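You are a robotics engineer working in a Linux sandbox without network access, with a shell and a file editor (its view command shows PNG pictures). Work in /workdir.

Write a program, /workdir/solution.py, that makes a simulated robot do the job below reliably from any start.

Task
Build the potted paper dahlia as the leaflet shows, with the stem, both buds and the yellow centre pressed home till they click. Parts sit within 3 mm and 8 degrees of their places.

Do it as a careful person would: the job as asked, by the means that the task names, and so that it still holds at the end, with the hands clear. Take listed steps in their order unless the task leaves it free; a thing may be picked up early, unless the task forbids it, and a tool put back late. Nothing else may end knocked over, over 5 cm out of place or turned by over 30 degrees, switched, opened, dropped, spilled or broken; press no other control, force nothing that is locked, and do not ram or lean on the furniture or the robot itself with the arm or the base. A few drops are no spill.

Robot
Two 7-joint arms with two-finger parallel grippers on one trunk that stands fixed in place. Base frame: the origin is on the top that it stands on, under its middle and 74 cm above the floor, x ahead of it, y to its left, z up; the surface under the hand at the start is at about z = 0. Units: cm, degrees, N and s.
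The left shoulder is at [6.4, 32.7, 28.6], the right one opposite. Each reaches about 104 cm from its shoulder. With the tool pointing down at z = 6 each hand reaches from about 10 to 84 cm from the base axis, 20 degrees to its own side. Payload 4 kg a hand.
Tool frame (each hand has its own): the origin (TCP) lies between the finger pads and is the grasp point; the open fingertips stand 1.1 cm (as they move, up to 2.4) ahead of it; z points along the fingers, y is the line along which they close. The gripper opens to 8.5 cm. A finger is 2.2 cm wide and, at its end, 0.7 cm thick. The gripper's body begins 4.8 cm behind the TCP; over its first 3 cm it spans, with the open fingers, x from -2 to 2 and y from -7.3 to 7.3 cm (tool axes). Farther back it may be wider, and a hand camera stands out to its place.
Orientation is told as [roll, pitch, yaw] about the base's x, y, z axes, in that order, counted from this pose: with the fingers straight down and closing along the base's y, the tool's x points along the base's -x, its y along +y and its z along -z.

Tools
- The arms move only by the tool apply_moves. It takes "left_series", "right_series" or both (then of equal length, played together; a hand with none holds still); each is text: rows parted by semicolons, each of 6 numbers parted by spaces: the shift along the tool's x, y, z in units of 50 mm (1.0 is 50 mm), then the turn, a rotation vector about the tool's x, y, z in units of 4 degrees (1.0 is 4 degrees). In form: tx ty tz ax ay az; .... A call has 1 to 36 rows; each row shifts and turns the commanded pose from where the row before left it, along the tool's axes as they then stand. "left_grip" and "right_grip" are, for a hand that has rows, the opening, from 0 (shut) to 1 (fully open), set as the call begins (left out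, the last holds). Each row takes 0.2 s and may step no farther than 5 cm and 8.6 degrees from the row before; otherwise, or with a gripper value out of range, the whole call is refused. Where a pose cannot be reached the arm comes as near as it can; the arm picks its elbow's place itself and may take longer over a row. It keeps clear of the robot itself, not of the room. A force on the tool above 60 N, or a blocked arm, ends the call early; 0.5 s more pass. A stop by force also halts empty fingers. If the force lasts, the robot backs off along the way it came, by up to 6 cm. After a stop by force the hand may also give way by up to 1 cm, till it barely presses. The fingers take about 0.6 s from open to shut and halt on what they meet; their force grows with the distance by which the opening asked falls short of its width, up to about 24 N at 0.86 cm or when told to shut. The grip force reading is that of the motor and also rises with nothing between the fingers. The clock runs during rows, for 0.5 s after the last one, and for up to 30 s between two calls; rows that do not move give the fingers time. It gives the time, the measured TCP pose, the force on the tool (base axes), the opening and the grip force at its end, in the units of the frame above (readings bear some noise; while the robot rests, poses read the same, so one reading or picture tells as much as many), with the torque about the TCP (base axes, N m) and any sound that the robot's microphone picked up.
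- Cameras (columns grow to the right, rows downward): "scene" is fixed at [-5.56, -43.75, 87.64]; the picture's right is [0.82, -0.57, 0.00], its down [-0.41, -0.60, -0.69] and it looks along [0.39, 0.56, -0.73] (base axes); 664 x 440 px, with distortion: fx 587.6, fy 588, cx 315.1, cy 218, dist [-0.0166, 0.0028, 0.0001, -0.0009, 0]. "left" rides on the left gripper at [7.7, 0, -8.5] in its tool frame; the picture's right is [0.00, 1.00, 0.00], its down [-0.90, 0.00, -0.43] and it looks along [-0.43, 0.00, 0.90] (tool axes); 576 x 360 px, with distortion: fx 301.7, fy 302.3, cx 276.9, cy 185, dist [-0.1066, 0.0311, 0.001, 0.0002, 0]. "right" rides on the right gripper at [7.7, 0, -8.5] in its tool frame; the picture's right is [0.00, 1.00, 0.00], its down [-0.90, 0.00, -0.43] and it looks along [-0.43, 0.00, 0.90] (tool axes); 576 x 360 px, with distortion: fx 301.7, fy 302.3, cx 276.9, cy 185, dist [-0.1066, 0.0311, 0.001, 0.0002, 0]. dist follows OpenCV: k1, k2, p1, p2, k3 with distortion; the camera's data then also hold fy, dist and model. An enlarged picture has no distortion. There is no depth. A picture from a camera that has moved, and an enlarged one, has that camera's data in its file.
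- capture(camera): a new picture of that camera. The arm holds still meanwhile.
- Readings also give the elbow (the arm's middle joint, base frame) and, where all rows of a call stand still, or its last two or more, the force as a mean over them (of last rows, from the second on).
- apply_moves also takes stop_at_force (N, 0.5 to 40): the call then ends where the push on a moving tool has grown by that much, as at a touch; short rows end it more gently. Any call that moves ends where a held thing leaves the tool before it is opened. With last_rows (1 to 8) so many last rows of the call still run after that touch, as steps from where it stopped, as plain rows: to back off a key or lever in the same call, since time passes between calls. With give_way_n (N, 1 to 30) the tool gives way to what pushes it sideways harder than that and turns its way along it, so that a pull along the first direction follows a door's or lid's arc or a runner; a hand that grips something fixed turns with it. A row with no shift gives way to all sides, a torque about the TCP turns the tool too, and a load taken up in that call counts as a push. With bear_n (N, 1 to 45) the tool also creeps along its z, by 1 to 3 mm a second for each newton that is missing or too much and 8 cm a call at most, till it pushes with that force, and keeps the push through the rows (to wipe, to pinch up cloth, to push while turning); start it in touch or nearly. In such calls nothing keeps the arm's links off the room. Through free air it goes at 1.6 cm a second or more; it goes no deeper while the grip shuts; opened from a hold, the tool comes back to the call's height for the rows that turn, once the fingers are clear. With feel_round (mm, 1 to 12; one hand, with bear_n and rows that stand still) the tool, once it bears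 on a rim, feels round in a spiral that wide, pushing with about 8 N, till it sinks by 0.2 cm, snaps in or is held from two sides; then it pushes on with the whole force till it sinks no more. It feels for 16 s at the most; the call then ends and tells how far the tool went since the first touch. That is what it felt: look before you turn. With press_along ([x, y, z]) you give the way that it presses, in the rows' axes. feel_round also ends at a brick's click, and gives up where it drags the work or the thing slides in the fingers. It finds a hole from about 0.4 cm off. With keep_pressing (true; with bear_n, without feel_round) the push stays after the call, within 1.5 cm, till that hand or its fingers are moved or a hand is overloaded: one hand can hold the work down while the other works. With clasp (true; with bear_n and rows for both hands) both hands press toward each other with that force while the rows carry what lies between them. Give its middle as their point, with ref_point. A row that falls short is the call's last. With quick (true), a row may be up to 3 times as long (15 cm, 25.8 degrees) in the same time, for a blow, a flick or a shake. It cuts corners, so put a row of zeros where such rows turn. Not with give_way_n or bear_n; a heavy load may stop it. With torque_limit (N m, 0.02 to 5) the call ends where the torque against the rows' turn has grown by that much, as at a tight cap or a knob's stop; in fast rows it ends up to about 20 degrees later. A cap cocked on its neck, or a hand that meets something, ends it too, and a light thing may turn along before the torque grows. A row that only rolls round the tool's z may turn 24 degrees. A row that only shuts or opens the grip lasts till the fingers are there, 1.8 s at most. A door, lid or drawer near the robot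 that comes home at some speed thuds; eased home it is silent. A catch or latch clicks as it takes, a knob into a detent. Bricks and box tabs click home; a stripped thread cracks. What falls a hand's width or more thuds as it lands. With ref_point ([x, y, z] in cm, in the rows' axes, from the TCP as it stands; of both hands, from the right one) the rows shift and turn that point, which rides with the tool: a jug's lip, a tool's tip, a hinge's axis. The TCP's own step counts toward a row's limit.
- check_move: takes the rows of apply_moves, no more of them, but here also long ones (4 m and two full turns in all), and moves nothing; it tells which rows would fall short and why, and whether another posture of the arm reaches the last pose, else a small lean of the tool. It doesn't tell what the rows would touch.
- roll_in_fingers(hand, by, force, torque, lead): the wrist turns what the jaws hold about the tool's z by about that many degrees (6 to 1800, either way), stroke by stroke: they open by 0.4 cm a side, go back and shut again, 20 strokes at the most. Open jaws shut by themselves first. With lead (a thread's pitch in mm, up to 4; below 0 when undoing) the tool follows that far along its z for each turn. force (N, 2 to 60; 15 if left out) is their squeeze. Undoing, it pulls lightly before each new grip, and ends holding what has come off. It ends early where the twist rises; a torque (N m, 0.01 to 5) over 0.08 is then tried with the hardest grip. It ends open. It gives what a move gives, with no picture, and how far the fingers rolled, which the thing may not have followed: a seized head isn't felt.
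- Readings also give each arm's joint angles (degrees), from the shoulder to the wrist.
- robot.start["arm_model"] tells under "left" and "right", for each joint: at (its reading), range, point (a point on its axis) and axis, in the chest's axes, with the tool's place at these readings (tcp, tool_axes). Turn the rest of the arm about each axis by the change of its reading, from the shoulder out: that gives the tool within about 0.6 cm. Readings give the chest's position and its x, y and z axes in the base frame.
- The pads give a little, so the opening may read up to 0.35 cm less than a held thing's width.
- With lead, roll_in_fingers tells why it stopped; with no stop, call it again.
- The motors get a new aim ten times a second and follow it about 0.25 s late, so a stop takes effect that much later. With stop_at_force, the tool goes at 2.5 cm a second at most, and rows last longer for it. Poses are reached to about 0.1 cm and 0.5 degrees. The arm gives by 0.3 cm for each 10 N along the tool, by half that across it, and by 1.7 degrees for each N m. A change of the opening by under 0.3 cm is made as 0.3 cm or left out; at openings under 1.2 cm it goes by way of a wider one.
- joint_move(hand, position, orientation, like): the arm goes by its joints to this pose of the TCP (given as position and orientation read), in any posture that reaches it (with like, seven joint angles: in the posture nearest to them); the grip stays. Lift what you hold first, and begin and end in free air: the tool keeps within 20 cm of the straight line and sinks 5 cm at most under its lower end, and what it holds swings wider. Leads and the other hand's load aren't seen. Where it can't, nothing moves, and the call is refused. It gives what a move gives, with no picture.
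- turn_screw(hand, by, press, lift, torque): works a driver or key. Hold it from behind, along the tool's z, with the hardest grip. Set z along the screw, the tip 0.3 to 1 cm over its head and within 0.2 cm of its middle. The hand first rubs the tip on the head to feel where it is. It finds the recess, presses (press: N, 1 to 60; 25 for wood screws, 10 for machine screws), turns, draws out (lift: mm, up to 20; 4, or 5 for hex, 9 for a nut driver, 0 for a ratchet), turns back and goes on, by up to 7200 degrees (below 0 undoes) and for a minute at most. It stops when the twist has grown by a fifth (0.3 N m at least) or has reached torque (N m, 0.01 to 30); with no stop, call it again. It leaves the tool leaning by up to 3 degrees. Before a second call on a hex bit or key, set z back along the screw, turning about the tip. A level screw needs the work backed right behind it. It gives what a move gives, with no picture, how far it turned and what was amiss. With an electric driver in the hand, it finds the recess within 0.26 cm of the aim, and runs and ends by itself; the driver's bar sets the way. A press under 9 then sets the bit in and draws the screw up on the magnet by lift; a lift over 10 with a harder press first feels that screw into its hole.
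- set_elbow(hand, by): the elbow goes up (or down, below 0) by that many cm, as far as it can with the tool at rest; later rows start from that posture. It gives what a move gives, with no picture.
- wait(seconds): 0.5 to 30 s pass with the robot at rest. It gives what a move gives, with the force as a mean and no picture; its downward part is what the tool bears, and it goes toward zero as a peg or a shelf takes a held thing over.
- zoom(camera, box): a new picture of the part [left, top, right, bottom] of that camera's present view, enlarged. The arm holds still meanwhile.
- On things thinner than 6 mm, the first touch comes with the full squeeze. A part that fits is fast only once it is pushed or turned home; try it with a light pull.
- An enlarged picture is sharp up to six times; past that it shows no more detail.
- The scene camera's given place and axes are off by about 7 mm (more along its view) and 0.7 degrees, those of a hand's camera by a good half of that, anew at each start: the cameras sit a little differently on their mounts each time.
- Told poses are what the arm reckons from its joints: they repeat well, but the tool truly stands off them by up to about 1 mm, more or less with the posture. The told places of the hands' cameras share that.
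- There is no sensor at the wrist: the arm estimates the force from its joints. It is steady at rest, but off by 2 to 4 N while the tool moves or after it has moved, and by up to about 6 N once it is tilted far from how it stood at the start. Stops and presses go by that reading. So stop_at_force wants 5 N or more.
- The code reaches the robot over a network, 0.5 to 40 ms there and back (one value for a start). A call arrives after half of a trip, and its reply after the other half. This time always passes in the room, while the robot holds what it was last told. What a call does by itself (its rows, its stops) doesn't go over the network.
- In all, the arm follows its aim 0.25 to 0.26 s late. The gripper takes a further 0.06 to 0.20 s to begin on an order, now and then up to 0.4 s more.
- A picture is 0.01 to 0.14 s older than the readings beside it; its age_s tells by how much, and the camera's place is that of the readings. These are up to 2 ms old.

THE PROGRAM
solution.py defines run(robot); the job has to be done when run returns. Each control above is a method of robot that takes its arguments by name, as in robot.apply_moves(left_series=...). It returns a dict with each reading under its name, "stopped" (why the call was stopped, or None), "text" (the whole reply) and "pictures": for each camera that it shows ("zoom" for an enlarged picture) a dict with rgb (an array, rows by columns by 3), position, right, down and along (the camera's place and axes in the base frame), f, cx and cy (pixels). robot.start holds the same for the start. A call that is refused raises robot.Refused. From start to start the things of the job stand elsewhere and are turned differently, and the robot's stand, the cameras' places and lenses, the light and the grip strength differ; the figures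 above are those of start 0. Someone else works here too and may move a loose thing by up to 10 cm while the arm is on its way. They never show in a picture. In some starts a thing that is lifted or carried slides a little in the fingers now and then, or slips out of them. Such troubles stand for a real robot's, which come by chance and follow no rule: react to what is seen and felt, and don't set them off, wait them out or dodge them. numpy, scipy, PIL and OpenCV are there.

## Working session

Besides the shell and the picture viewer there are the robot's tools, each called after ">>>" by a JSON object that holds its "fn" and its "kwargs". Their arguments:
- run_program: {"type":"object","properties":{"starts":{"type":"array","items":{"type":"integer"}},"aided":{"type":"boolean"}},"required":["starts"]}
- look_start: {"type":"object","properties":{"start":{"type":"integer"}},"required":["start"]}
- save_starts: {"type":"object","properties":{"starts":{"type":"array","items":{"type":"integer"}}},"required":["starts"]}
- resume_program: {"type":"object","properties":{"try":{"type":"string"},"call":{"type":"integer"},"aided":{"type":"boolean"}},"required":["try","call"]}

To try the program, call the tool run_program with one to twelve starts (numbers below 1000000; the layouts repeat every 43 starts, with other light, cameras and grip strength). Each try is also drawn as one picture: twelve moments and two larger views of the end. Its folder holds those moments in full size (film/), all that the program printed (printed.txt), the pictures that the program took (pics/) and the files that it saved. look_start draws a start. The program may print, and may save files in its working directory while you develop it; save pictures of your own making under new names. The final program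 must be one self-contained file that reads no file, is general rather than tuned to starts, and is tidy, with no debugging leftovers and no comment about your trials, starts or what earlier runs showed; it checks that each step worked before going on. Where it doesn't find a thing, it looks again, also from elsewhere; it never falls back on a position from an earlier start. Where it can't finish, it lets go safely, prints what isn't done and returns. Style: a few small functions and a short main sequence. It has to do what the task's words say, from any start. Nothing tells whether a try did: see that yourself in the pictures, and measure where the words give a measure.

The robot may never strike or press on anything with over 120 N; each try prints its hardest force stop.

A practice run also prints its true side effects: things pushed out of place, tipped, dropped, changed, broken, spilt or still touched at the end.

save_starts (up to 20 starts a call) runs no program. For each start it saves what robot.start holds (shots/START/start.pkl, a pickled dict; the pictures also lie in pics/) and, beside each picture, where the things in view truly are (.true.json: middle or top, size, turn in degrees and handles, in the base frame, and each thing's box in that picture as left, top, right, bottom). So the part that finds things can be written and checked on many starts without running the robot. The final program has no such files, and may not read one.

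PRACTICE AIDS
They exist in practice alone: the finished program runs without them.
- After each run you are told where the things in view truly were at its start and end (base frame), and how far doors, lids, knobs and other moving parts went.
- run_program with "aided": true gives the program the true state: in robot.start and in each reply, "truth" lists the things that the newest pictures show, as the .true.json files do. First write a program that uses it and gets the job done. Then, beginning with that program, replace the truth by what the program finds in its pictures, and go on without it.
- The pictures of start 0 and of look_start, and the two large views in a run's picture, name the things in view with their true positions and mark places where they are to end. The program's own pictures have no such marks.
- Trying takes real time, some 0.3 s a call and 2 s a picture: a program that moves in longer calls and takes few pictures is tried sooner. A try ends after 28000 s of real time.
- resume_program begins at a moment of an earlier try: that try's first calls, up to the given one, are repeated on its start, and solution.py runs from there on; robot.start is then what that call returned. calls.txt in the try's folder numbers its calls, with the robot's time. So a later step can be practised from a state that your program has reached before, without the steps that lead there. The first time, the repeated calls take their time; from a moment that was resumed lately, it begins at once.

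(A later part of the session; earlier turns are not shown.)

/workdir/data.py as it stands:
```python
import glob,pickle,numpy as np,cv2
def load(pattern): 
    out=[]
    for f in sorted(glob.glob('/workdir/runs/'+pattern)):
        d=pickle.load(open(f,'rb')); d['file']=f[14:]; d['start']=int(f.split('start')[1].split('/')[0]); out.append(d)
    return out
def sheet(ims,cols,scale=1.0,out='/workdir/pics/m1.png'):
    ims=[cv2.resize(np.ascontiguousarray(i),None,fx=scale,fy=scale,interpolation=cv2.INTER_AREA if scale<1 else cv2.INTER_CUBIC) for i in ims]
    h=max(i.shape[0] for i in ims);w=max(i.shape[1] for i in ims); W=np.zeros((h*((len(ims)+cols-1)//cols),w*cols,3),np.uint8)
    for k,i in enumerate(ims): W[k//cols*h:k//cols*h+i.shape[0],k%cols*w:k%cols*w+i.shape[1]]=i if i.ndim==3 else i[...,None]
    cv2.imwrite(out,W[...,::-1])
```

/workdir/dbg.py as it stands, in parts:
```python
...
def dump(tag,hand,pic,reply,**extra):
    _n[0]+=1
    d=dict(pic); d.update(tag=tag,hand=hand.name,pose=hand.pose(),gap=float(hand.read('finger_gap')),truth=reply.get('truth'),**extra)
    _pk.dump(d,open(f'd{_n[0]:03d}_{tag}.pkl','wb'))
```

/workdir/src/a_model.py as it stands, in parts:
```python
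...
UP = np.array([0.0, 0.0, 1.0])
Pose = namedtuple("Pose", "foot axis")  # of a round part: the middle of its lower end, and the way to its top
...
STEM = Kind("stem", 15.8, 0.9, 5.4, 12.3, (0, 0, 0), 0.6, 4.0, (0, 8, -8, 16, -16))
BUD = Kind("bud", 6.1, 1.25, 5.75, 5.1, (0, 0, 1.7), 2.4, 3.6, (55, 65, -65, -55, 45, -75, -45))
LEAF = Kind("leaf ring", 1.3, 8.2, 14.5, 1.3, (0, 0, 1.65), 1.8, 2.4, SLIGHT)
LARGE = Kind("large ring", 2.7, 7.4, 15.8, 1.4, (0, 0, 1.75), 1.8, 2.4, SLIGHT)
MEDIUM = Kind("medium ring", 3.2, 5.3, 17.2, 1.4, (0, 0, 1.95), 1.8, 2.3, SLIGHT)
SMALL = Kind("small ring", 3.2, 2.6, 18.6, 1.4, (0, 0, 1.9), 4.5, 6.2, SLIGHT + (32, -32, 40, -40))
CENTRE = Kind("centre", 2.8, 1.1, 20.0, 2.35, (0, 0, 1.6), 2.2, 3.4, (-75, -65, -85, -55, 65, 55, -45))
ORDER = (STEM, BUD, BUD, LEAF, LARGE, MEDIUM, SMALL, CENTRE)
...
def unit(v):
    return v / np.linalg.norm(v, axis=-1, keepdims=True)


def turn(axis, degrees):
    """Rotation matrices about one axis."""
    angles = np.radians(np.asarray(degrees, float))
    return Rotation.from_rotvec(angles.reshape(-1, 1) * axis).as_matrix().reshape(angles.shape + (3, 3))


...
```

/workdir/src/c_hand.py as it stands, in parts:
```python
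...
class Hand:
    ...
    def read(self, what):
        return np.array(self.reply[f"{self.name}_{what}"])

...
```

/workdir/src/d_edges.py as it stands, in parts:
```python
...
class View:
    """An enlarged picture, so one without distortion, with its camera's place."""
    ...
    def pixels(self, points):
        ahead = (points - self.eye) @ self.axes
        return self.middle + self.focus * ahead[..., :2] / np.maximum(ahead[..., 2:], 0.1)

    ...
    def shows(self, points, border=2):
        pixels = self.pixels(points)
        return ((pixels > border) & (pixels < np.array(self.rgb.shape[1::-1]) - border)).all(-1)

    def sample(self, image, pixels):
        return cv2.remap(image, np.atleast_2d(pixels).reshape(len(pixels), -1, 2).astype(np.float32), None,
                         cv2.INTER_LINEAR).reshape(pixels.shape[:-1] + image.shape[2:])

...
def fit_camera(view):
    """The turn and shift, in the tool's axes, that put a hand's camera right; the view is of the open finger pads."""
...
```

>>> {"fn": "run_program", "kwargs": {"starts": [43,44,45,46,47,48,49,50,51,52,53,54], "aided": true}}

```text
start 43: the program ran to its end; ended at 35 s after 15 calls; force stops 0; side effects: none; picture: runs/022_start43/film.png
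truly, at the start (base frame, cm): plaster-filled pot middle [41.1, 15.5, 3.8], turned -81.0 degrees; leaf ring middle [14.5, 50.9, 0.7], turned 18.0 degrees; large petal ring middle [25.0, -5.3, 1.3], turned -87.0 degrees; medium petal ring middle [45.7, 30.8, 1.6], turned -83.0 degrees; small petal ring middle [29.3, 26.1, 1.6], turned 118.0 degrees; dahlia stem middle [48.8, -11.9, 8.6], turned -81.0 degrees; dahlia bud middle [17.6, 8.4, 0.8], turned -126.0 degrees; dahlia bud middle [41.4, -23.4, 0.8], turned -40.0 degrees; dahlia centre middle [53.3, 4.4, 1.0], turned -155.0 degrees; drilled block middle [48.8, -11.9, 1.4], turned -81.0 degrees; leaflet middle [68.5, 19.8, 13.3], turned -84.0 degrees
truly, at the end (base frame, cm): plaster-filled pot middle [41.1, 15.5, 3.8], turned -81.0 degrees; leaf ring middle [14.5, 50.9, 0.7], turned 18.0 degrees; large petal ring middle [25.0, -5.3, 1.3], turned -87.0 degrees; medium petal ring middle [45.7, 30.8, 1.6], turned -83.0 degrees; small petal ring middle [29.3, 26.1, 1.6], turned 118.0 degrees; dahlia stem middle [48.8, -11.9, 8.6], turned -81.0 degrees; dahlia bud middle [17.6, 8.4, 0.8], turned -126.0 degrees; dahlia bud middle [41.4, -23.4, 0.8], turned -40.0 degrees; dahlia centre middle [53.3, 4.4, 1.0], turned -155.0 degrees

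start 44: the program ran to its end; ended at 38 s after 16 calls; force stops 0; side effects: none; picture: runs/022_start44/film.png
truly, at the start (base frame, cm): plaster-filled pot middle [28.8, -5.4, 3.8], turned 57.0 degrees; leaf ring middle [47.4, 39.8, 0.7], turned 97.0 degrees; large petal ring middle [22.0, -36.5, 1.3], turned -95.0 degrees; medium petal ring middle [39.2, 18.2, 1.6], turned -6.0 degrees; small petal ring middle [15.4, 6.8, 1.6], turned 116.0 degrees; dahlia stem middle [42.5, -25.0, 8.6], turned -90.0 degrees; dahlia bud middle [53.7, -1.4, 0.8], turned 102.0 degrees; dahlia bud middle [50.9, -19.2, 0.8], turned 9.0 degrees; dahlia centre middle [46.8, -2.3, 1.0], turned 64.0 degrees; leaflet middle [67.4, 4.3, 13.3], turned -92.0 degrees; drilled block middle [42.5, -25.0, 1.4], turned -90.0 degrees
truly, at the end (base frame, cm): plaster-filled pot middle [28.8, -5.4, 3.8], turned 57.0 degrees; leaf ring middle [47.4, 39.8, 0.7], turned 97.0 degrees; large petal ring middle [22.0, -36.5, 1.3], turned -95.0 degrees; medium petal ring middle [39.2, 18.2, 1.6], turned -6.0 degrees; small petal ring middle [15.4, 6.8, 1.6], turned 116.0 degrees; dahlia stem middle [42.5, -25.0, 8.6], turned -90.0 degrees; dahlia bud middle [53.7, -1.4, 0.8], turned 102.0 degrees; dahlia bud middle [50.9, -19.2, 0.8], turned 9.0 degrees; dahlia centre middle [46.8, -2.3, 1.0], turned 64.0 degrees

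start 45: the program ran to its end; ended at 46 s after 16 calls; force stops 0; side effects: none; picture: runs/022_start45/film.png
truly, at the start (base frame, cm): plaster-filled pot middle [16.7, 15.0, 3.8], turned 77.0 degrees; leaf ring middle [23.8, 39.9, 0.7], turned -85.0 degrees; large petal ring middle [18.3, -20.1, 1.3], turned 6.0 degrees; medium petal ring middle [31.6, 8.3, 1.6], turned -11.0 degrees; small petal ring middle [39.7, 23.3, 1.6], turned 161.0 degrees; dahlia stem middle [39.1, -18.2, 8.6], turned -78.0 degrees; dahlia bud middle [30.7, -6.5, 0.8], turned -47.0 degrees; dahlia bud middle [45.5, 5.0, 0.8], turned -49.0 degrees; dahlia centre middle [15.0, 28.1, 1.0], turned 88.0 degrees; drilled block middle [39.1, -18.2, 1.4], turned -78.0 degrees; leaflet middle [64.1, 9.8, 13.3], turned -83.0 degrees; ribbon reel middle [58.5, 56.5, 1.1], turned -90.0 degrees; ribbon reel middle [56.5, 63.5, 1.1], turned -90.0 degrees; ribbon reel middle [51.0, 69.0, 1.1], turned -90.0 degrees; crepe fold middle [67.0, 55.0, 1.8], turned -89.0 degrees; crepe fold middle [67.0, 55.0, 0.6], turned -94.0 degrees
truly, at the end (base frame, cm): plaster-filled pot middle [16.7, 15.0, 3.8], turned 77.0 degrees; leaf ring middle [23.8, 39.9, 0.7], turned -85.0 degrees; large petal ring middle [18.3, -20.1, 1.3], turned 6.0 degrees; medium petal ring middle [31.6, 8.3, 1.6], turned -11.0 degrees; small petal ring middle [39.7, 23.3, 1.6], turned 161.0 degrees; dahlia stem middle [39.1, -18.2, 8.6], turned -78.0 degrees; dahlia bud middle [30.7, -6.5, 0.8], turned -47.0 degrees; dahlia bud middle [45.5, 5.0, 0.8], turned -49.0 degrees; dahlia centre middle [15.0, 28.1, 1.0], turned 88.0 degrees

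start 46: the program ran to its end; ended at 46 s after 16 calls; force stops 0; side effects: none; picture: runs/022_start46/film.png
truly, at the start (base frame, cm): plaster-filled pot middle [28.8, -17.3, 3.8], turned -98.0 degrees; leaf ring middle [22.0, 4.9, 0.7], turned 149.0 degrees; large petal ring middle [23.6, -53.9, 1.3], turned 159.0 degrees; medium petal ring middle [46.3, -4.4, 1.6], turned 87.0 degrees; small petal ring middle [16.8, -25.9, 1.6], turned 1.0 degrees; dahlia stem middle [42.5, -44.6, 8.6], turned -84.0 degrees; dahlia bud middle [14.2, -14.7, 0.8], turned 153.0 degrees; dahlia bud middle [17.8, -38.8, 0.8], turned -131.0 degrees; dahlia centre middle [40.9, -29.6, 1.0], turned 110.0 degrees; leaflet middle [66.7, -21.6, 13.3], turned -95.0 degrees; drilled block middle [42.5, -44.6, 1.4], turned -84.0 degrees; dye tub middle [72.0, -56.5, 2.7], turned -115.0 degrees
truly, at the end (base frame, cm): plaster-filled pot middle [28.8, -17.3, 3.8], turned -98.0 degrees; leaf ring middle [22.0, 4.9, 0.7], turned 149.0 degrees; large petal ring middle [23.6, -53.9, 1.3], turned 159.0 degrees; medium petal ring middle [46.3, -4.4, 1.6], turned 87.0 degrees; small petal ring middle [16.8, -25.9, 1.6], turned 1.0 degrees; dahlia stem middle [42.5, -44.6, 8.6], turned -84.0 degrees; dahlia bud middle [14.2, -14.7, 0.8], turned 153.0 degrees; dahlia bud middle [17.8, -38.8, 0.8], turned -131.0 degrees; dahlia centre middle [40.9, -29.6, 1.0], turned 110.0 degrees

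start 47: the program ran to its end; ended at 34 s after 16 calls; force stops 0; side effects: none; picture: runs/022_start47/film.png
truly, at the start (base frame, cm): plaster-filled pot middle [35.4, 11.1, 3.8], turned -146.0 degrees; leaf ring middle [22.7, 31.2, 0.7], turned 87.0 degrees; large petal ring middle [17.2, -14.9, 1.3], turned 165.0 degrees; medium petal ring middle [19.0, 2.3, 1.6], turned 10.0 degrees; small petal ring middle [39.6, 27.6, 1.6], turned -175.0 degrees; dahlia stem middle [39.6, -15.5, 8.6], turned -86.0 degrees; dahlia bud middle [37.9, -3.5, 0.8], turned -11.0 degrees; dahlia bud middle [35.5, -32.7, 0.8], turned 40.0 degrees; dahlia centre middle [46.2, -1.0, 1.0], turned -47.0 degrees; drilled block middle [39.6, -15.5, 1.4], turned -86.0 degrees; leaflet middle [66.4, -3.9, 13.3], turned -90.0 degrees; ribbon reel middle [63.5, 51.5, 1.1], turned -90.0 degrees
truly, at the end (base frame, cm): plaster-filled pot middle [35.4, 11.1, 3.8], turned -146.0 degrees; leaf ring middle [22.7, 31.2, 0.7], turned 87.0 degrees; large petal ring middle [17.2, -14.9, 1.3], turned 165.0 degrees; medium petal ring middle [19.0, 2.3, 1.6], turned 10.0 degrees; small petal ring middle [39.6, 27.6, 1.6], turned -175.0 degrees; dahlia stem middle [39.6, -15.5, 8.6], turned -86.0 degrees; dahlia bud middle [37.9, -3.5, 0.8], turned -11.0 degrees; dahlia bud middle [35.5, -32.7, 0.8], turned 40.0 degrees; dahlia centre middle [46.2, -1.0, 1.0], turned -47.0 degrees

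start 48: the program ran to its end; ended at 47 s after 16 calls; force stops 0; side effects: none; picture: runs/022_start48/film.png
truly, at the start (base frame, cm): plaster-filled pot middle [24.9, -17.5, 3.8], turned -10.0 degrees; leaf ring middle [32.5, -48.5, 0.7], turned -6.0 degrees; large petal ring middle [36.8, 2.7, 1.3], turned -142.0 degrees; medium petal ring middle [3.8, -46.3, 1.6], turned 112.0 degrees; small petal ring middle [17.1, -37.9, 1.6], turned 42.0 degrees; dahlia stem middle [10.2, 1.5, 8.6], turned 79.0 degrees; dahlia bud middle [11.1, -18.4, 0.8], turned 90.0 degrees; dahlia bud middle [5.2, 16.3, 0.8], turned 22.0 degrees
truly, at the end (base frame, cm): plaster-filled pot middle [24.9, -17.5, 3.8], turned -10.0 degrees; leaf ring middle [32.5, -48.5, 0.7], turned -6.0 degrees; large petal ring middle [36.8, 2.7, 1.3], turned -142.0 degrees; medium petal ring middle [3.8, -46.3, 1.6], turned 112.0 degrees; small petal ring middle [17.1, -37.9, 1.6], turned 42.0 degrees; dahlia stem middle [10.2, 1.5, 8.6], turned 79.0 degrees; dahlia bud middle [11.1, -18.4, 0.8], turned 90.0 degrees; dahlia bud middle [5.2, 16.3, 0.8], turned 22.0 degrees

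start 49: the program ran to its end; ended at 34 s after 16 calls; force stops 0; side effects: none; picture: runs/022_start49/film.png
truly, at the start (base frame, cm): plaster-filled pot middle [34.8, -4.0, 3.8], turned 176.0 degrees; leaf ring middle [29.0, 24.3, 0.7], turned -40.0 degrees; large petal ring middle [32.6, -20.5, 1.3], turned -93.0 degrees; medium petal ring middle [13.7, -2.8, 1.6], turned -77.0 degrees; small petal ring middle [48.0, 9.5, 1.6], turned -129.0 degrees; dahlia stem middle [47.3, -16.5, 8.6], turned -95.0 degrees; dahlia bud middle [16.6, -19.2, 0.8], turned -149.0 degrees; dahlia bud middle [48.1, -36.7, 0.8], turned -135.0 degrees; dahlia centre middle [40.6, 4.9, 1.0], turned -14.0 degrees; drilled block middle [47.3, -16.5, 1.4], turned -95.0 degrees; leaflet middle [64.9, 0.0, 13.3], turned -90.0 degrees; dye tub middle [72.0, -41.5, 2.7], turned -115.0 degrees; dye tub middle [74.0, -36.0, 2.7], turned -80.0 degrees; plaster tub middle [73.0, -53.0, 4.0], turned -90.0 degrees; dye tub middle [67.0, -63.0, 2.7], turned -70.0 degrees
truly, at the end (base frame, cm): plaster-filled pot middle [34.8, -4.0, 3.8], turned 176.0 degrees; leaf ring middle [29.0, 24.3, 0.7], turned -40.0 degrees; large petal ring middle [32.6, -20.5, 1.3], turned -93.0 degrees; medium petal ring middle [13.7, -2.8, 1.6], turned -77.0 degrees; small petal ring middle [48.0, 9.5, 1.6], turned -129.0 degrees; dahlia stem middle [47.3, -16.5, 8.6], turned -95.0 degrees; dahlia bud middle [16.6, -19.2, 0.8], turned -149.0 degrees; dahlia bud middle [48.1, -36.7, 0.8], turned -135.0 degrees; dahlia centre middle [40.6, 4.9, 1.0], turned -14.0 degrees

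start 50: the program ran to its end; ended at 34 s after 15 calls; force stops 0; side effects: none; picture: runs/022_start50/film.png
truly, at the start (base frame, cm): plaster-filled pot middle [35.0, -1.4, 3.8], turned -63.0 degrees; leaf ring middle [24.6, 44.9, 0.7], turned -5.0 degrees; large petal ring middle [13.7, -15.1, 1.3], turned -2.0 degrees; medium petal ring middle [15.4, 16.4, 1.6], turned -166.0 degrees; small petal ring middle [37.2, 19.5, 1.6], turned 65.0 degrees; dahlia stem middle [38.8, -22.3, 8.6], turned -84.0 degrees; dahlia bud middle [48.2, -30.1, 0.8], turned 30.0 degrees; dahlia bud middle [45.6, -7.3, 0.8], turned -95.0 degrees; dahlia centre middle [21.7, 5.6, 1.0], turned 53.0 degrees; drilled block middle [38.8, -22.3, 1.4], turned -84.0 degrees; leaflet middle [66.3, 1.9, 13.3], turned -89.0 degrees
truly, at the end (base frame, cm): plaster-filled pot middle [35.0, -1.4, 3.8], turned -63.0 degrees; leaf ring middle [24.6, 44.9, 0.7], turned -5.0 degrees; large petal ring middle [13.7, -15.1, 1.3], turned -2.0 degrees; medium petal ring middle [15.4, 16.4, 1.6], turned -166.0 degrees; small petal ring middle [37.2, 19.5, 1.6], turned 65.0 degrees; dahlia stem middle [38.8, -22.3, 8.6], turned -84.0 degrees; dahlia bud middle [48.2, -30.1, 0.8], turned 30.0 degrees; dahlia bud middle [45.6, -7.3, 0.8], turned -95.0 degrees; dahlia centre middle [21.7, 5.6, 1.0], turned 53.0 degrees

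start 51: the program ran to its end; ended at 32 s after 16 calls; force stops 0; side effects: none; picture: runs/022_start51/film.png
truly, at the start (base frame, cm): plaster-filled pot middle [38.3, 8.5, 3.8], turned 149.0 degrees; leaf ring middle [43.6, 31.1, 0.7], turned -123.0 degrees; large petal ring middle [21.8, -12.7, 1.3], turned 20.0 degrees; medium petal ring middle [23.9, 28.7, 1.6], turned 89.0 degrees; small petal ring middle [22.8, 11.2, 1.6], turned -47.0 degrees; dahlia stem middle [52.4, -1.2, 8.6], turned -84.0 degrees; dahlia bud middle [52.3, 13.1, 0.8], turned -61.0 degrees; dahlia bud middle [46.8, -11.3, 0.8], turned 135.0 degrees; dahlia centre middle [15.5, 2.6, 1.0], turned -56.0 degrees; drilled block middle [52.4, -1.2, 1.4], turned -84.0 degrees; leaflet middle [68.5, 5.6, 13.3], turned -88.0 degrees; dye tub middle [74.0, -21.0, 2.7], turned -80.0 degrees; dye tub middle [72.0, -26.5, 2.7], turned -115.0 degrees
truly, at the end (base frame, cm): plaster-filled pot middle [38.3, 8.5, 3.8], turned 149.0 degrees; leaf ring middle [43.6, 31.1, 0.7], turned -123.0 degrees; large petal ring middle [21.8, -12.7, 1.3], turned 20.0 degrees; medium petal ring middle [23.9, 28.7, 1.6], turned 89.0 degrees; dahlia stem middle [52.4, -1.2, 8.6], turned -84.0 degrees; dahlia bud middle [52.3, 13.1, 0.8], turned -61.0 degrees; dahlia bud middle [46.8, -11.3, 0.8], turned 135.0 degrees

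start 52: the program ran to its end; ended at 36 s after 16 calls; force stops 0; side effects: none; picture: runs/022_start52/film.png
truly, at the start (base frame, cm): plaster-filled pot middle [14.8, 20.1, 3.8], turned -83.0 degrees; leaf ring middle [29.3, 52.9, 0.7], turned -116.0 degrees; large petal ring middle [22.2, -17.3, 1.3], turned 133.0 degrees; medium petal ring middle [34.2, 25.9, 1.6], turned 135.0 degrees; small petal ring middle [44.9, 8.0, 1.6], turned -49.0 degrees; dahlia stem middle [41.5, -15.6, 8.6], turned -89.0 degrees; dahlia bud middle [17.2, 5.7, 0.8], turned -139.0 degrees; dahlia bud middle [47.7, -4.8, 0.8], turned -27.0 degrees; dahlia centre middle [53.1, 18.9, 1.0], turned 11.0 degrees; drilled block middle [41.5, -15.6, 1.4], turned -89.0 degrees; leaflet middle [67.8, 12.0, 13.3], turned -88.0 degrees
truly, at the end (base frame, cm): plaster-filled pot middle [14.8, 20.1, 3.8], turned -83.0 degrees; leaf ring middle [29.3, 52.9, 0.7], turned -116.0 degrees; large petal ring middle [22.2, -17.3, 1.3], turned 133.0 degrees; medium petal ring middle [34.2, 25.9, 1.6], turned 135.0 degrees; small petal ring middle [44.9, 8.0, 1.6], turned -49.0 degrees; dahlia stem middle [41.5, -15.6, 8.6], turned -89.0 degrees; dahlia bud middle [17.2, 5.7, 0.8], turned -139.0 degrees; dahlia bud middle [47.7, -4.8, 0.8], turned -27.0 degrees; dahlia centre middle [53.1, 18.9, 1.0], turned 11.0 degrees

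start 53: the program ran to its end; ended at 47 s after 15 calls; force stops 0; side effects: none; picture: runs/022_start53/film.png
truly, at the start (base frame, cm): plaster-filled pot middle [13.8, 18.7, 3.8], turned -177.0 degrees; leaf ring middle [23.3, 42.0, 0.7], turned 79.0 degrees; large petal ring middle [9.8, -17.6, 1.3], turned 76.0 degrees; medium petal ring middle [25.7, 3.9, 1.6], turned 28.0 degrees; small petal ring middle [43.1, 36.0, 1.6], turned -10.0 degrees; dahlia stem middle [39.1, -15.6, 8.6], turned -113.0 degrees; dahlia bud middle [41.0, 16.6, 0.8], turned -145.0 degrees; dahlia bud middle [43.7, -1.4, 0.8], turned -165.0 degrees; dahlia centre middle [36.4, 8.8, 1.0], turned -48.0 degrees; leaflet middle [61.9, 6.1, 13.3], turned -94.0 degrees; drilled block middle [39.1, -15.6, 1.4], turned -113.0 degrees; ribbon reel middle [58.5, 56.5, 1.1], turned -90.0 degrees
truly, at the end (base frame, cm): plaster-filled pot middle [13.8, 18.7, 3.8], turned -177.0 degrees; leaf ring middle [23.3, 42.0, 0.7], turned 79.0 degrees; large petal ring middle [9.8, -17.6, 1.3], turned 76.0 degrees; medium petal ring middle [25.7, 3.9, 1.6], turned 28.0 degrees; small petal ring middle [43.1, 36.0, 1.6], turned -10.0 degrees; dahlia stem middle [39.1, -15.6, 8.6], turned -113.0 degrees; dahlia bud middle [41.0, 16.6, 0.8], turned -145.0 degrees; dahlia bud middle [43.7, -1.4, 0.8], turned -165.0 degrees; dahlia centre middle [36.4, 8.8, 1.0], turned -48.0 degrees

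start 54: the program ran to its end; ended at 39 s after 16 calls; force stops 0; side effects: none; picture: runs/022_start54/film.png
truly, at the start (base frame, cm): plaster-filled pot middle [23.8, 5.6, 3.8], turned -80.0 degrees; leaf ring middle [31.5, 32.7, 0.7], turned 1.0 degrees; large petal ring middle [17.4, -12.4, 1.3], turned -103.0 degrees; medium petal ring middle [42.9, 6.1, 1.6], turned 86.0 degrees; small petal ring middle [23.0, 18.9, 1.6], turned -73.0 degrees; dahlia stem middle [40.8, -12.9, 8.6], turned -97.0 degrees; dahlia bud middle [41.3, 20.0, 0.8], turned 92.0 degrees; dahlia bud middle [35.2, -29.5, 0.8], turned 143.0 degrees; dahlia centre middle [13.8, 3.2, 1.0], turned -74.0 degrees; leaflet middle [64.0, 2.9, 13.3], turned -87.0 degrees; drilled block middle [40.8, -12.9, 1.4], turned -97.0 degrees; dye tub middle [69.0, -26.0, 2.7], turned -80.0 degrees; dye tub middle [67.0, -31.5, 2.7], turned -115.0 degrees; plaster tub middle [68.0, -43.0, 4.0], turned -90.0 degrees
truly, at the end (base frame, cm): plaster-filled pot middle [23.8, 5.6, 3.8], turned -80.0 degrees; leaf ring middle [31.5, 32.7, 0.7], turned 1.0 degrees; large petal ring middle [17.4, -12.4, 1.3], turned -103.0 degrees; medium petal ring middle [42.9, 6.1, 1.6], turned 86.0 degrees; small petal ring middle [23.0, 18.9, 1.6], turned -73.0 degrees; dahlia stem middle [40.8, -12.9, 8.6], turned -97.0 degrees; dahlia bud middle [41.3, 20.0, 0.8], turned 92.0 degrees; dahlia bud middle [35.2, -29.5, 0.8], turned 143.0 degrees; dahlia centre middle [13.8, 3.2, 1.0], turned -74.0 degrees
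```

```bash
cd /workdir && python3 - <<'EOF'
from data import *
D=load('022_start46/*survey.pkl')+load('022_start53/*survey.pkl')[:2]
print([ (d['f'],d['cx'],d['cy']) for d in D][:1])
sheet([d['rgb'] for d in D],2)
EOF
```

```text
[(273.7, 276.8, 184.9)]
```

View /workdir/pics/m1.png

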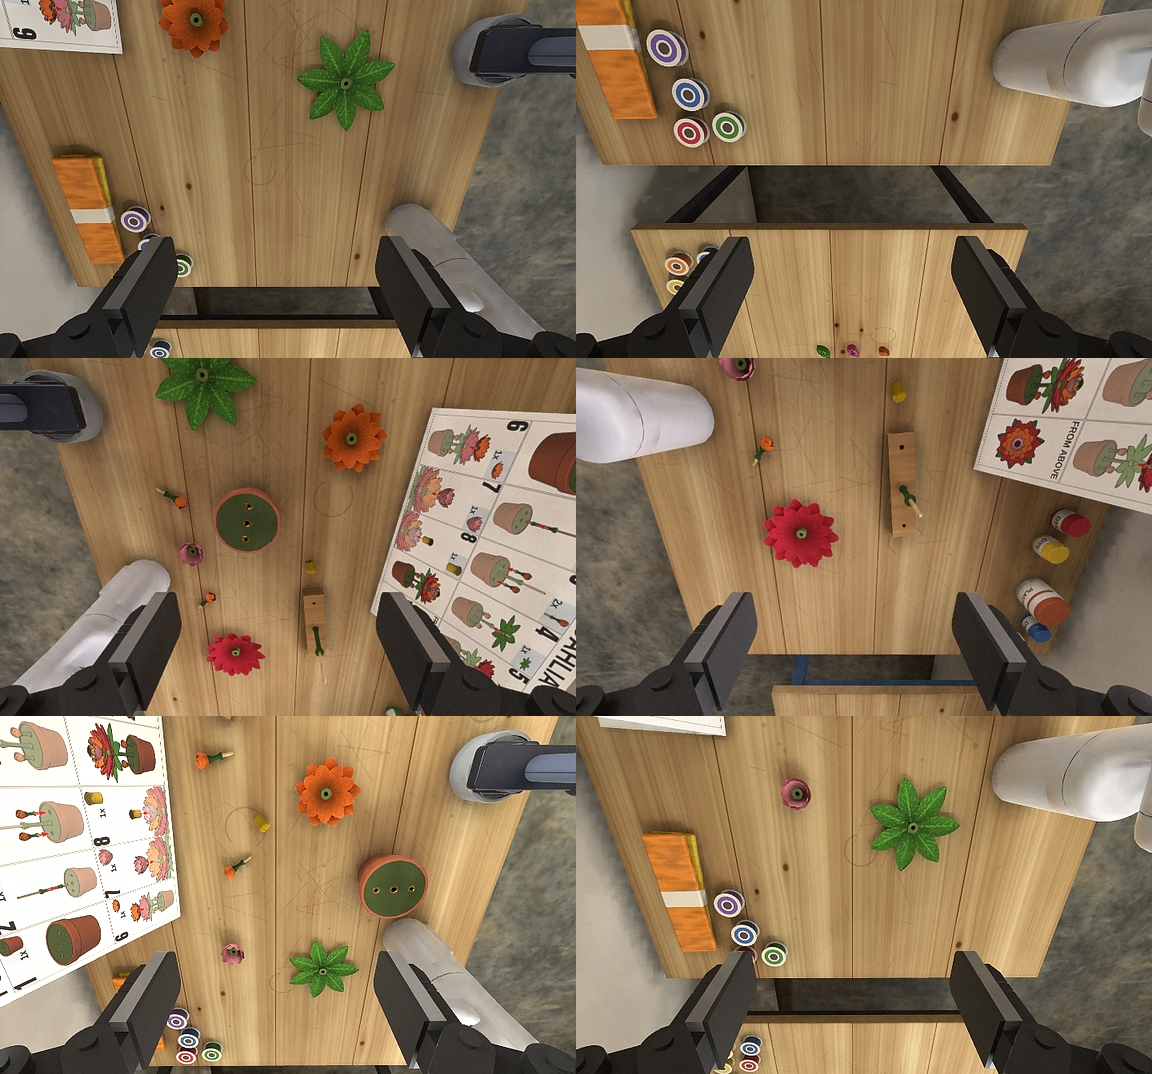

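```bash
cd /workdir && cat > tv.py <<'EOF'
from data import *
import os
exec(''.join(open('/workdir/src/'+f).read() for f in ('a_model.py','b_plan.py','d_edges.py')))
KINDS={k.name:k for k in ORDER}
NAMES={'dahlia stem':STEM,'dahlia bud':BUD,'leaf ring':LEAF,'large petal ring':LARGE,'medium petal ring':MEDIUM,'small petal ring':SMALL,'dahlia centre':CENTRE}
AL=unit(np.array([-0.431,0,0.902])); MOUNT=(np.array([7.7,0,-8.5]),np.c_[Y,np.cross(AL,Y),AL])
def local(d):
    v=View(d); v.eye,v.axes=MOUNT; return v
_cal=pickle.load(open('/workdir/cal.pkl','rb')) if os.path.exists('/workdir/cal.pkl') else {}
def cal(d):
    key=(d['file'].split('/')[0],d['hand'])
    if key not in _cal:
        f=[f for f in load(key[0]+'/*fing.pkl') if f['hand']==d['hand']][0]; _cal[key]=fit_camera(local(f)); pickle.dump(_cal,open('/workdir/cal.pkl','wb'))
    return _cal[key]
def view(d):
    if 'dist' in d:
        K=np.array([[d['f'],0,d['cx']],[0,d['fy'],d['cy']],[0,0,1]]); K2=K.copy(); K2[0,0]=K2[1,1]=274
        d=dict(d,rgb=cv2.undistort(d['rgb'],K,np.array(d['dist']),None,K2),f=274)
    v=local(d); T,s,_=cal(d); p,R=d['pose']; v.eye=p+R@(T@v.eye+s); v.axes=R@T@v.axes; return v
def tpose(t,k):
    az,ti=np.radians([t['yaw']+180,t['tilt']]); a=np.array([np.cos(az)*np.sin(ti),np.sin(az)*np.sin(ti),np.cos(ti)])
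    return Pose(np.array(t['centre'])-a*k.length/2,a)
def overlay(v,P,size=None,z=2):
    U=v.pixels(P); c=(U.max(0)+U.min(0))/2; size=size or np.ptp(U,axis=0).max()*1.25+10; z=400/size
    M=np.array([[z,0,200-z*c[0]],[0,z,200-z*c[1]]]); im=cv2.warpAffine(v.rgb,M,(400,400),flags=cv2.INTER_CUBIC); im=(255*(im/255)**.75).astype(np.uint8)
    for u in (U-c)*z+200: cv2.circle(im,tuple(np.round(u*16).astype(int)),16,(0,255,255),-1,cv2.LINE_AA,4)
    return im
EOF
cat > t_col.py <<'EOF'
from tv import *
D=load('02[12]*/*survey.pkl')
def feat(rgb): 
    l=np.log(cv2.GaussianBlur(rgb.astype(np.float32),None,0.7)+8); return np.dstack([l.mean(2),l[...,0]-l[...,1],l[...,1]-l[...,2]])
def disc(r0,r1,z,n=60):
    a=np.linspace(0,2*np.pi*7,n); r=np.linspace(r0,r1,n); return np.c_[r*np.cos(a),r*np.sin(a),z+0*a]
W={};S={}
for d in D:
    v=view(d); F=feat(d['rgb']); P=np.stack(np.meshgrid(np.arange(12,56.),np.arange(-55,55.),0.),-1).reshape(-1,3); P=P[v.shows(P)&(v.pixels(P)[:,1]<220)]
    W.setdefault((d['start'],d['hand']),[]).append(np.median(v.sample(F,v.pixels(P)),0))
for k,w in list(W.items())[:12]: print(k,np.round(w,2).tolist())
print('wood',np.mean([w[0] for w in W.values()],0),np.std([w[0] for w in W.values()],0))
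for d in D:
    v=view(d); F=feat(d['rgb'])-W[(d['start'],d['hand'])][0]
    def add(n,P):
        P=P[v.shows(P)&(v.pixels(P)[:,1]<225)]
        if len(P): S.setdefault(n,[]).append(v.sample(F,v.pixels(P)))
    for t in d['truth']:
        c=np.array(t['centre'])*[1,1,0]; k=NAMES.get(t['name'])
        if k is LEAF: add('leaf',c+disc(1.6,4,.7))
        if k is LARGE: add('large',c+disc(1.6,5.5,1.2))
        if k is MEDIUM: add('medium',c+disc(1.6,3.8,1.2))
        if k is SMALL: add('small',c+disc(1.7,2.1,2.2))
        if k in(LARGE,SMALL): add('hub',c+disc(.55,.7,1.4,10))
        if k is STEM: add('stem',c+np.linspace(3.5,9,10)[:,None]*UP)
        if k is BUD and t['tilt']==79: p=tpose(t,k); add('budhead',p.foot+p.axis*5.2+disc(0,.6,0,10)); add('budstalk',p.foot+p.axis*np.linspace(2.2,4,6)[:,None])
        if k is CENTRE: add('centre',np.array(t['centre'])+disc(0,.8,0,30))
        if 'pot' in t['name']: add('moss',c+disc(3.9,4.6,7.4)); add('clay',c+disc(5.3,5.5,7.5))
        if 'block' in t['name']: add('block',c+disc(1.4,1.8,2.8))
        if t['name']=='leaflet':
            b=turn(UP,t['yaw']+90)@X; add('paper',c-9.65*b+np.cross(UP,b)*np.linspace(-20,20,40)[:,None]+(.45*b+.89*UP)*np.tile([.6,2,4,6],10)[:,None])
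    P=np.stack(np.meshgrid(np.arange(12,52.,2),np.arange(-55,55.,2),0.),-1).reshape(-1,3)
    for t in D[0]['truth'][:0] or d['truth']: P=P[np.linalg.norm((P-t['centre'])[:,:2],axis=1)>11]
    add('wood',P)
im=np.full((900,1100,3),255,np.uint8); cols=dict(wood=(150,150,150),leaf=(0,160,0),large=(255,0,0),medium=(255,140,0),small=(255,0,255),hub=(0,220,160),stem=(0,70,0),budhead=(140,70,0),budstalk=(0,0,0),centre=(200,200,0),moss=(0,0,255),clay=(120,0,60),block=(0,200,255),paper=(120,120,255))
for j,(n,c) in enumerate(cols.items()):
    A=np.concatenate(S[n]); print(n,len(A),*[np.percentile(A[:,i],[3,25,50,75,97]).round(2) for i in range(3)])
    for a in A[::max(1,len(A)//1200)]: cv2.circle(im,(int(400+a[1]*350),int(550-a[2]*350)),1,c,-1)
    cv2.putText(im,n,(10,20+18*j),0,.5,c,1)
for x in np.arange(-1,2,.5): cv2.line(im,(int(400+x*350),0),(int(400+x*350),900),(220,220,220)); cv2.line(im,(0,int(550-x*350)),(1100,int(550-x*350)),(220,220,220))
sheet([im],1)
EOF
python3 t_col.py
```

```text
(1, 'left') [[4.730000019073486, 0.1899999976158142, 0.3199999928474426], [4.940000057220459, 0.18000000715255737, 0.3199999928474426]]
(1, 'right') [[4.789999961853027, 0.20999999344348907, 0.33000001311302185], [4.900000095367432, 0.18000000715255737, 0.30000001192092896]]
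(10, 'left') [[4.730000019073486, 0.30000001192092896, 0.4000000059604645], [4.840000152587891, 0.2800000011920929, 0.4099999964237213]]
(10, 'right') [[4.710000038146973, 0.18000000715255737, 0.3199999928474426], [4.909999847412109, 0.15000000596046448, 0.3100000023841858]]
(2, 'left') [[4.730000019073486, 0.20000000298023224, 0.3199999928474426], [4.909999847412109, 0.18000000715255737, 0.3400000035762787]]
(2, 'right') [[4.860000133514404, 0.17000000178813934, 0.28999999165534973], [5.079999923706055, 0.14000000059604645, 0.25999999046325684]]
(20, 'left') [[4.610000133514404, 0.25, 0.38999998569488525], [4.670000076293945, 0.25999999046325684, 0.4000000059604645]]
(20, 'right') [[4.550000190734863, 0.27000001072883606, 0.3700000047683716], [4.860000133514404, 0.23000000417232513, 0.3199999928474426]]
(22, 'left') [[4.699999809265137, 0.25999999046325684, 0.38999998569488525], [4.829999923706055, 0.23000000417232513, 0.38999998569488525]]
(22, 'right') [[4.75, 0.2800000011920929, 0.36000001430511475], [4.920000076293945, 0.23000000417232513, 0.3499999940395355]]
(26, 'left') [[4.809999942779541, 0.25999999046325684, 0.38999998569488525], [4.869999885559082, 0.25, 0.4099999964237213]]
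(26, 'right') [[4.860000133514404, 0.25999999046325684, 0.3700000047683716], [5.090000152587891, 0.23999999463558197, 0.3499999940395355]]
wood [4.788119   0.22318865 0.3690351 ] [0.12908928 0.03731227 0.03868451]
wood 15275 [-0.14  0.04  0.13  0.21  0.39] [-0.08 -0.04 -0.02  0.    0.04] [-0.07 -0.03 -0.01  0.01  0.04]
leaf 1756 [-0.9  -0.71 -0.62 -0.52 -0.34] [-0.72 -0.69 -0.67 -0.66 -0.41] [0.38 0.52 0.55 0.58 0.64]
large 1676 [-0.95 -0.73 -0.62 -0.49 -0.23] [0.39 1.11 1.15 1.18 1.27] [-0.66 -0.62 -0.6  -0.57 -0.1 ]
medium 2127 [-0.93 -0.69 -0.56 -0.42 -0.19] [0.13 0.53 0.55 0.57 0.63] [0.24 0.49 0.53 0.58 0.69]
small 1748 [-0.98 -0.44 -0.21 -0.05  0.21] [-0.13  0.1   0.27  0.33  0.43] [-0.45 -0.4  -0.35 -0.09  0.15]
hub 575 [-1.08 -0.81 -0.56 -0.33 -0.06] [-0.32 -0.2   0.03  0.37  1.13] [-0.59 -0.34  0.    0.14  0.31]
stem 270 [-1.21 -0.93 -0.65 -0.25  0.13] [-0.55 -0.45 -0.26 -0.01  0.07] [-0.02  0.05  0.21  0.34  0.47]
budhead 450 [-0.78 -0.36 -0.25 -0.07  0.1 ] [-0.21  0.02  0.4   0.49  0.54] [-0.03  0.01  0.35  0.46  0.56]
budstalk 285 [-1.12 -0.77 -0.46 -0.2   0.04] [-0.52 -0.31 -0.04  0.02  0.49] [-0.04  0.01  0.19  0.34  0.49]
centre 1288 [-0.86 -0.56 -0.42 -0.23 -0.02] [-0.03  0.01  0.03  0.04  0.06] [-0.02  0.15  1.    1.16  1.32]
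moss 1927 [-0.73 -0.61 -0.56 -0.5  -0.08] [-0.38 -0.35 -0.34 -0.3   0.24] [-0.05  0.1   0.13  0.16  0.22]
clay 1919 [-0.66 -0.44 -0.15 -0.07  0.04] [-0.36 -0.    0.12  0.2   0.27] [-0.08 -0.04 -0.01  0.06  0.18]
block 1313 [-0.88 -0.29 -0.17 -0.07  0.1 ] [-0.49  0.01  0.06  0.08  0.1 ] [0.   0.05 0.08 0.11 0.37]
paper 253 [-0.51 -0.    0.25  0.55  0.7 ] [-0.22 -0.18 -0.12  0.01  0.34] [-0.37 -0.32 -0.26 -0.13  0.01]
```

View /workdir/pics/m1.png

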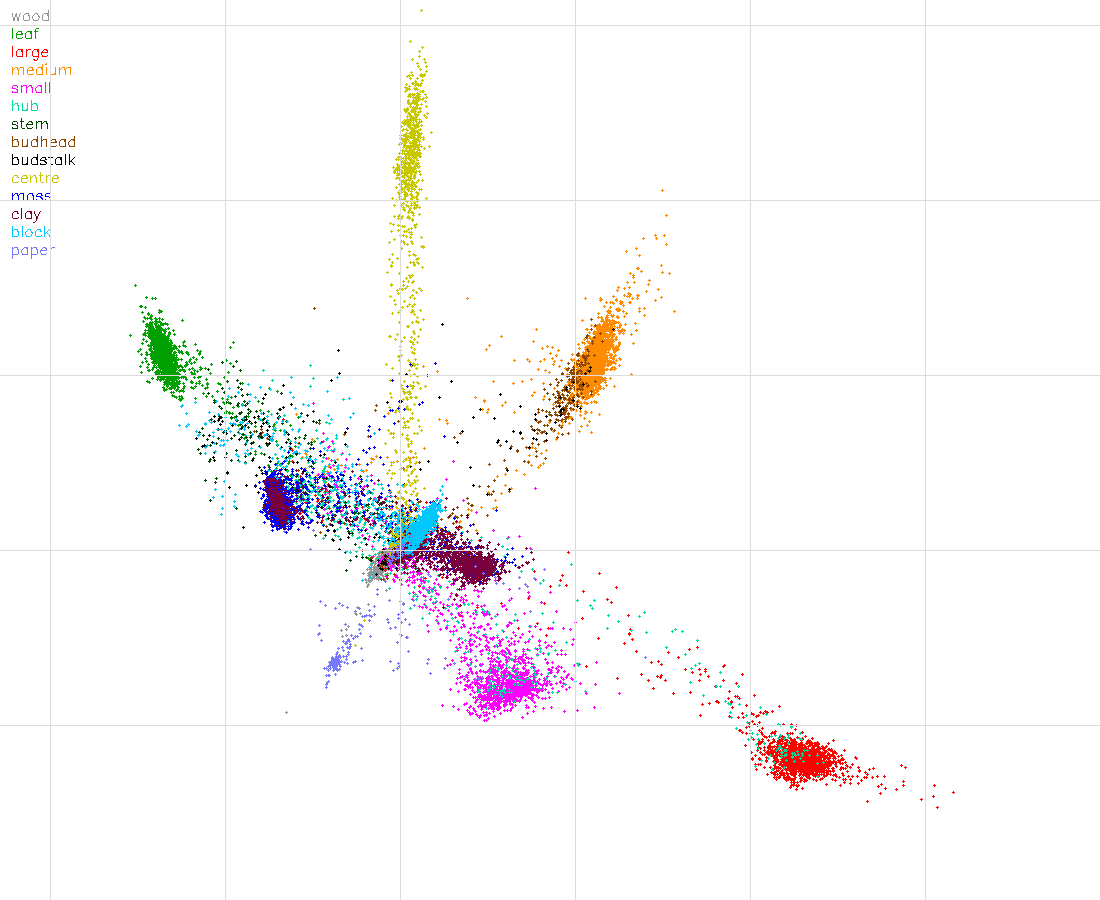

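```bash
cd /workdir && cat > t_sv.py <<'EOF'
from tv import *
D=load('02[12]*/*survey.pkl'); out={}
for d in D:
    v=view(d); l=np.log(d['rgb'].astype(np.float32)+8); m=(l[...,0]-l[...,1])>1
    for t in d['truth']:
        if 'large' in t['name']:
            u=v.pixels(np.array(t['centre']))
            if 60<u[0]<520 and 50<u[1]<190:
                yy,xx=np.nonzero(m); k=np.hypot(xx-u[0],yy-u[1])<55
                out.setdefault(d['file'][:3],[]).append((d['start'],d['hand'][0],round(cal(d)[2],2),u.round().tolist(),(np.array([xx[k].mean(),yy[k].mean()])-u).round(1).tolist()))
for k,v in out.items():
    for r in v: print(k,*r)
EOF
python3 t_sv.py
```

```text
021 1 r 0.6 [210.0, 84.0] [-5.9, -10.5]
021 10 r 0.62 [153.0, 157.0] [-10.1, -1.7]
021 2 r 0.6 [195.0, 166.0] [-9.4, -0.2]
021 22 r 0.65 [246.0, 169.0] [-3.1, -3.3]
021 26 r 0.63 [192.0, 119.0] [-9.2, -6.3]
021 3 r 0.62 [224.0, 173.0] [-6.0, -1.0]
021 36 r 0.61 [231.0, 173.0] [-5.1, -2.3]
021 37 r 0.64 [189.0, 155.0] [-9.1, -4.1]
021 41 r 0.62 [227.0, 175.0] [-7.1, -0.8]
021 5 l 0.57 [262.0, 70.0] [-0.4, -9.6]
021 7 r 0.58 [167.0, 143.0] [-11.2, -5.1]
022 43 r 0.62 [227.0, 83.0] [-2.0, -4.8]
022 44 r 0.61 [204.0, 79.0] [-0.2, -5.9]
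022 45 r 0.63 [197.0, 167.0] [-3.3, -0.9]
022 46 r 0.59 [225.0, 176.0] [-0.8, -0.4]
022 47 r 0.55 [187.0, 142.0] [-1.8, -1.1]
022 48 l 0.63 [258.0, 71.0] [-0.6, -3.5]
022 49 r 0.58 [268.0, 169.0] [-0.6, -2.8]
022 50 r 0.56 [167.0, 146.0] [-3.6, -1.5]
022 51 r 0.57 [212.0, 131.0] [-3.5, -0.4]
022 52 r 0.6 [216.0, 154.0] [-1.7, 0.0]
022 53 r 0.62 [150.0, 152.0] [-2.2, -1.3]
022 54 r 0.65 [183.0, 124.0] [-2.7, -2.6]
```

```bash
cd /workdir && cat > t_sv.py <<'EOF'
from tv import *
D=load('022*/*survey.pkl'); ims=[]
print([(d['f'],d['cx'],d['cy'],d['rgb'].shape) for d in D[::4]][:4])
for d in D[2::4][:4]:
    v=view(d); im=cv2.resize(v.rgb,None,fx=2,fy=2,interpolation=cv2.INTER_CUBIC)
    for t in d['truth']:
        c=np.array(t['centre']); c[2]=7.4 if 'pot' in t['name'] else 1.4 if 'ring' in t['name'] else c[2]
        cv2.drawMarker(im,tuple(np.round(v.pixels(c)*2+.5).astype(int)),(0,255,255),cv2.MARKER_CROSS,12)
    ims.append(im[:440,200:1000])
sheet(ims,2)
EOF
python3 t_sv.py
```

```text
[(273.7, 276.8, 184.9, (358, 576, 3)), (273.7, 276.8, 184.9, (358, 576, 3)), (273.7, 276.8, 184.9, (358, 576, 3)), (273.7, 276.8, 184.9, (358, 576, 3))]
```

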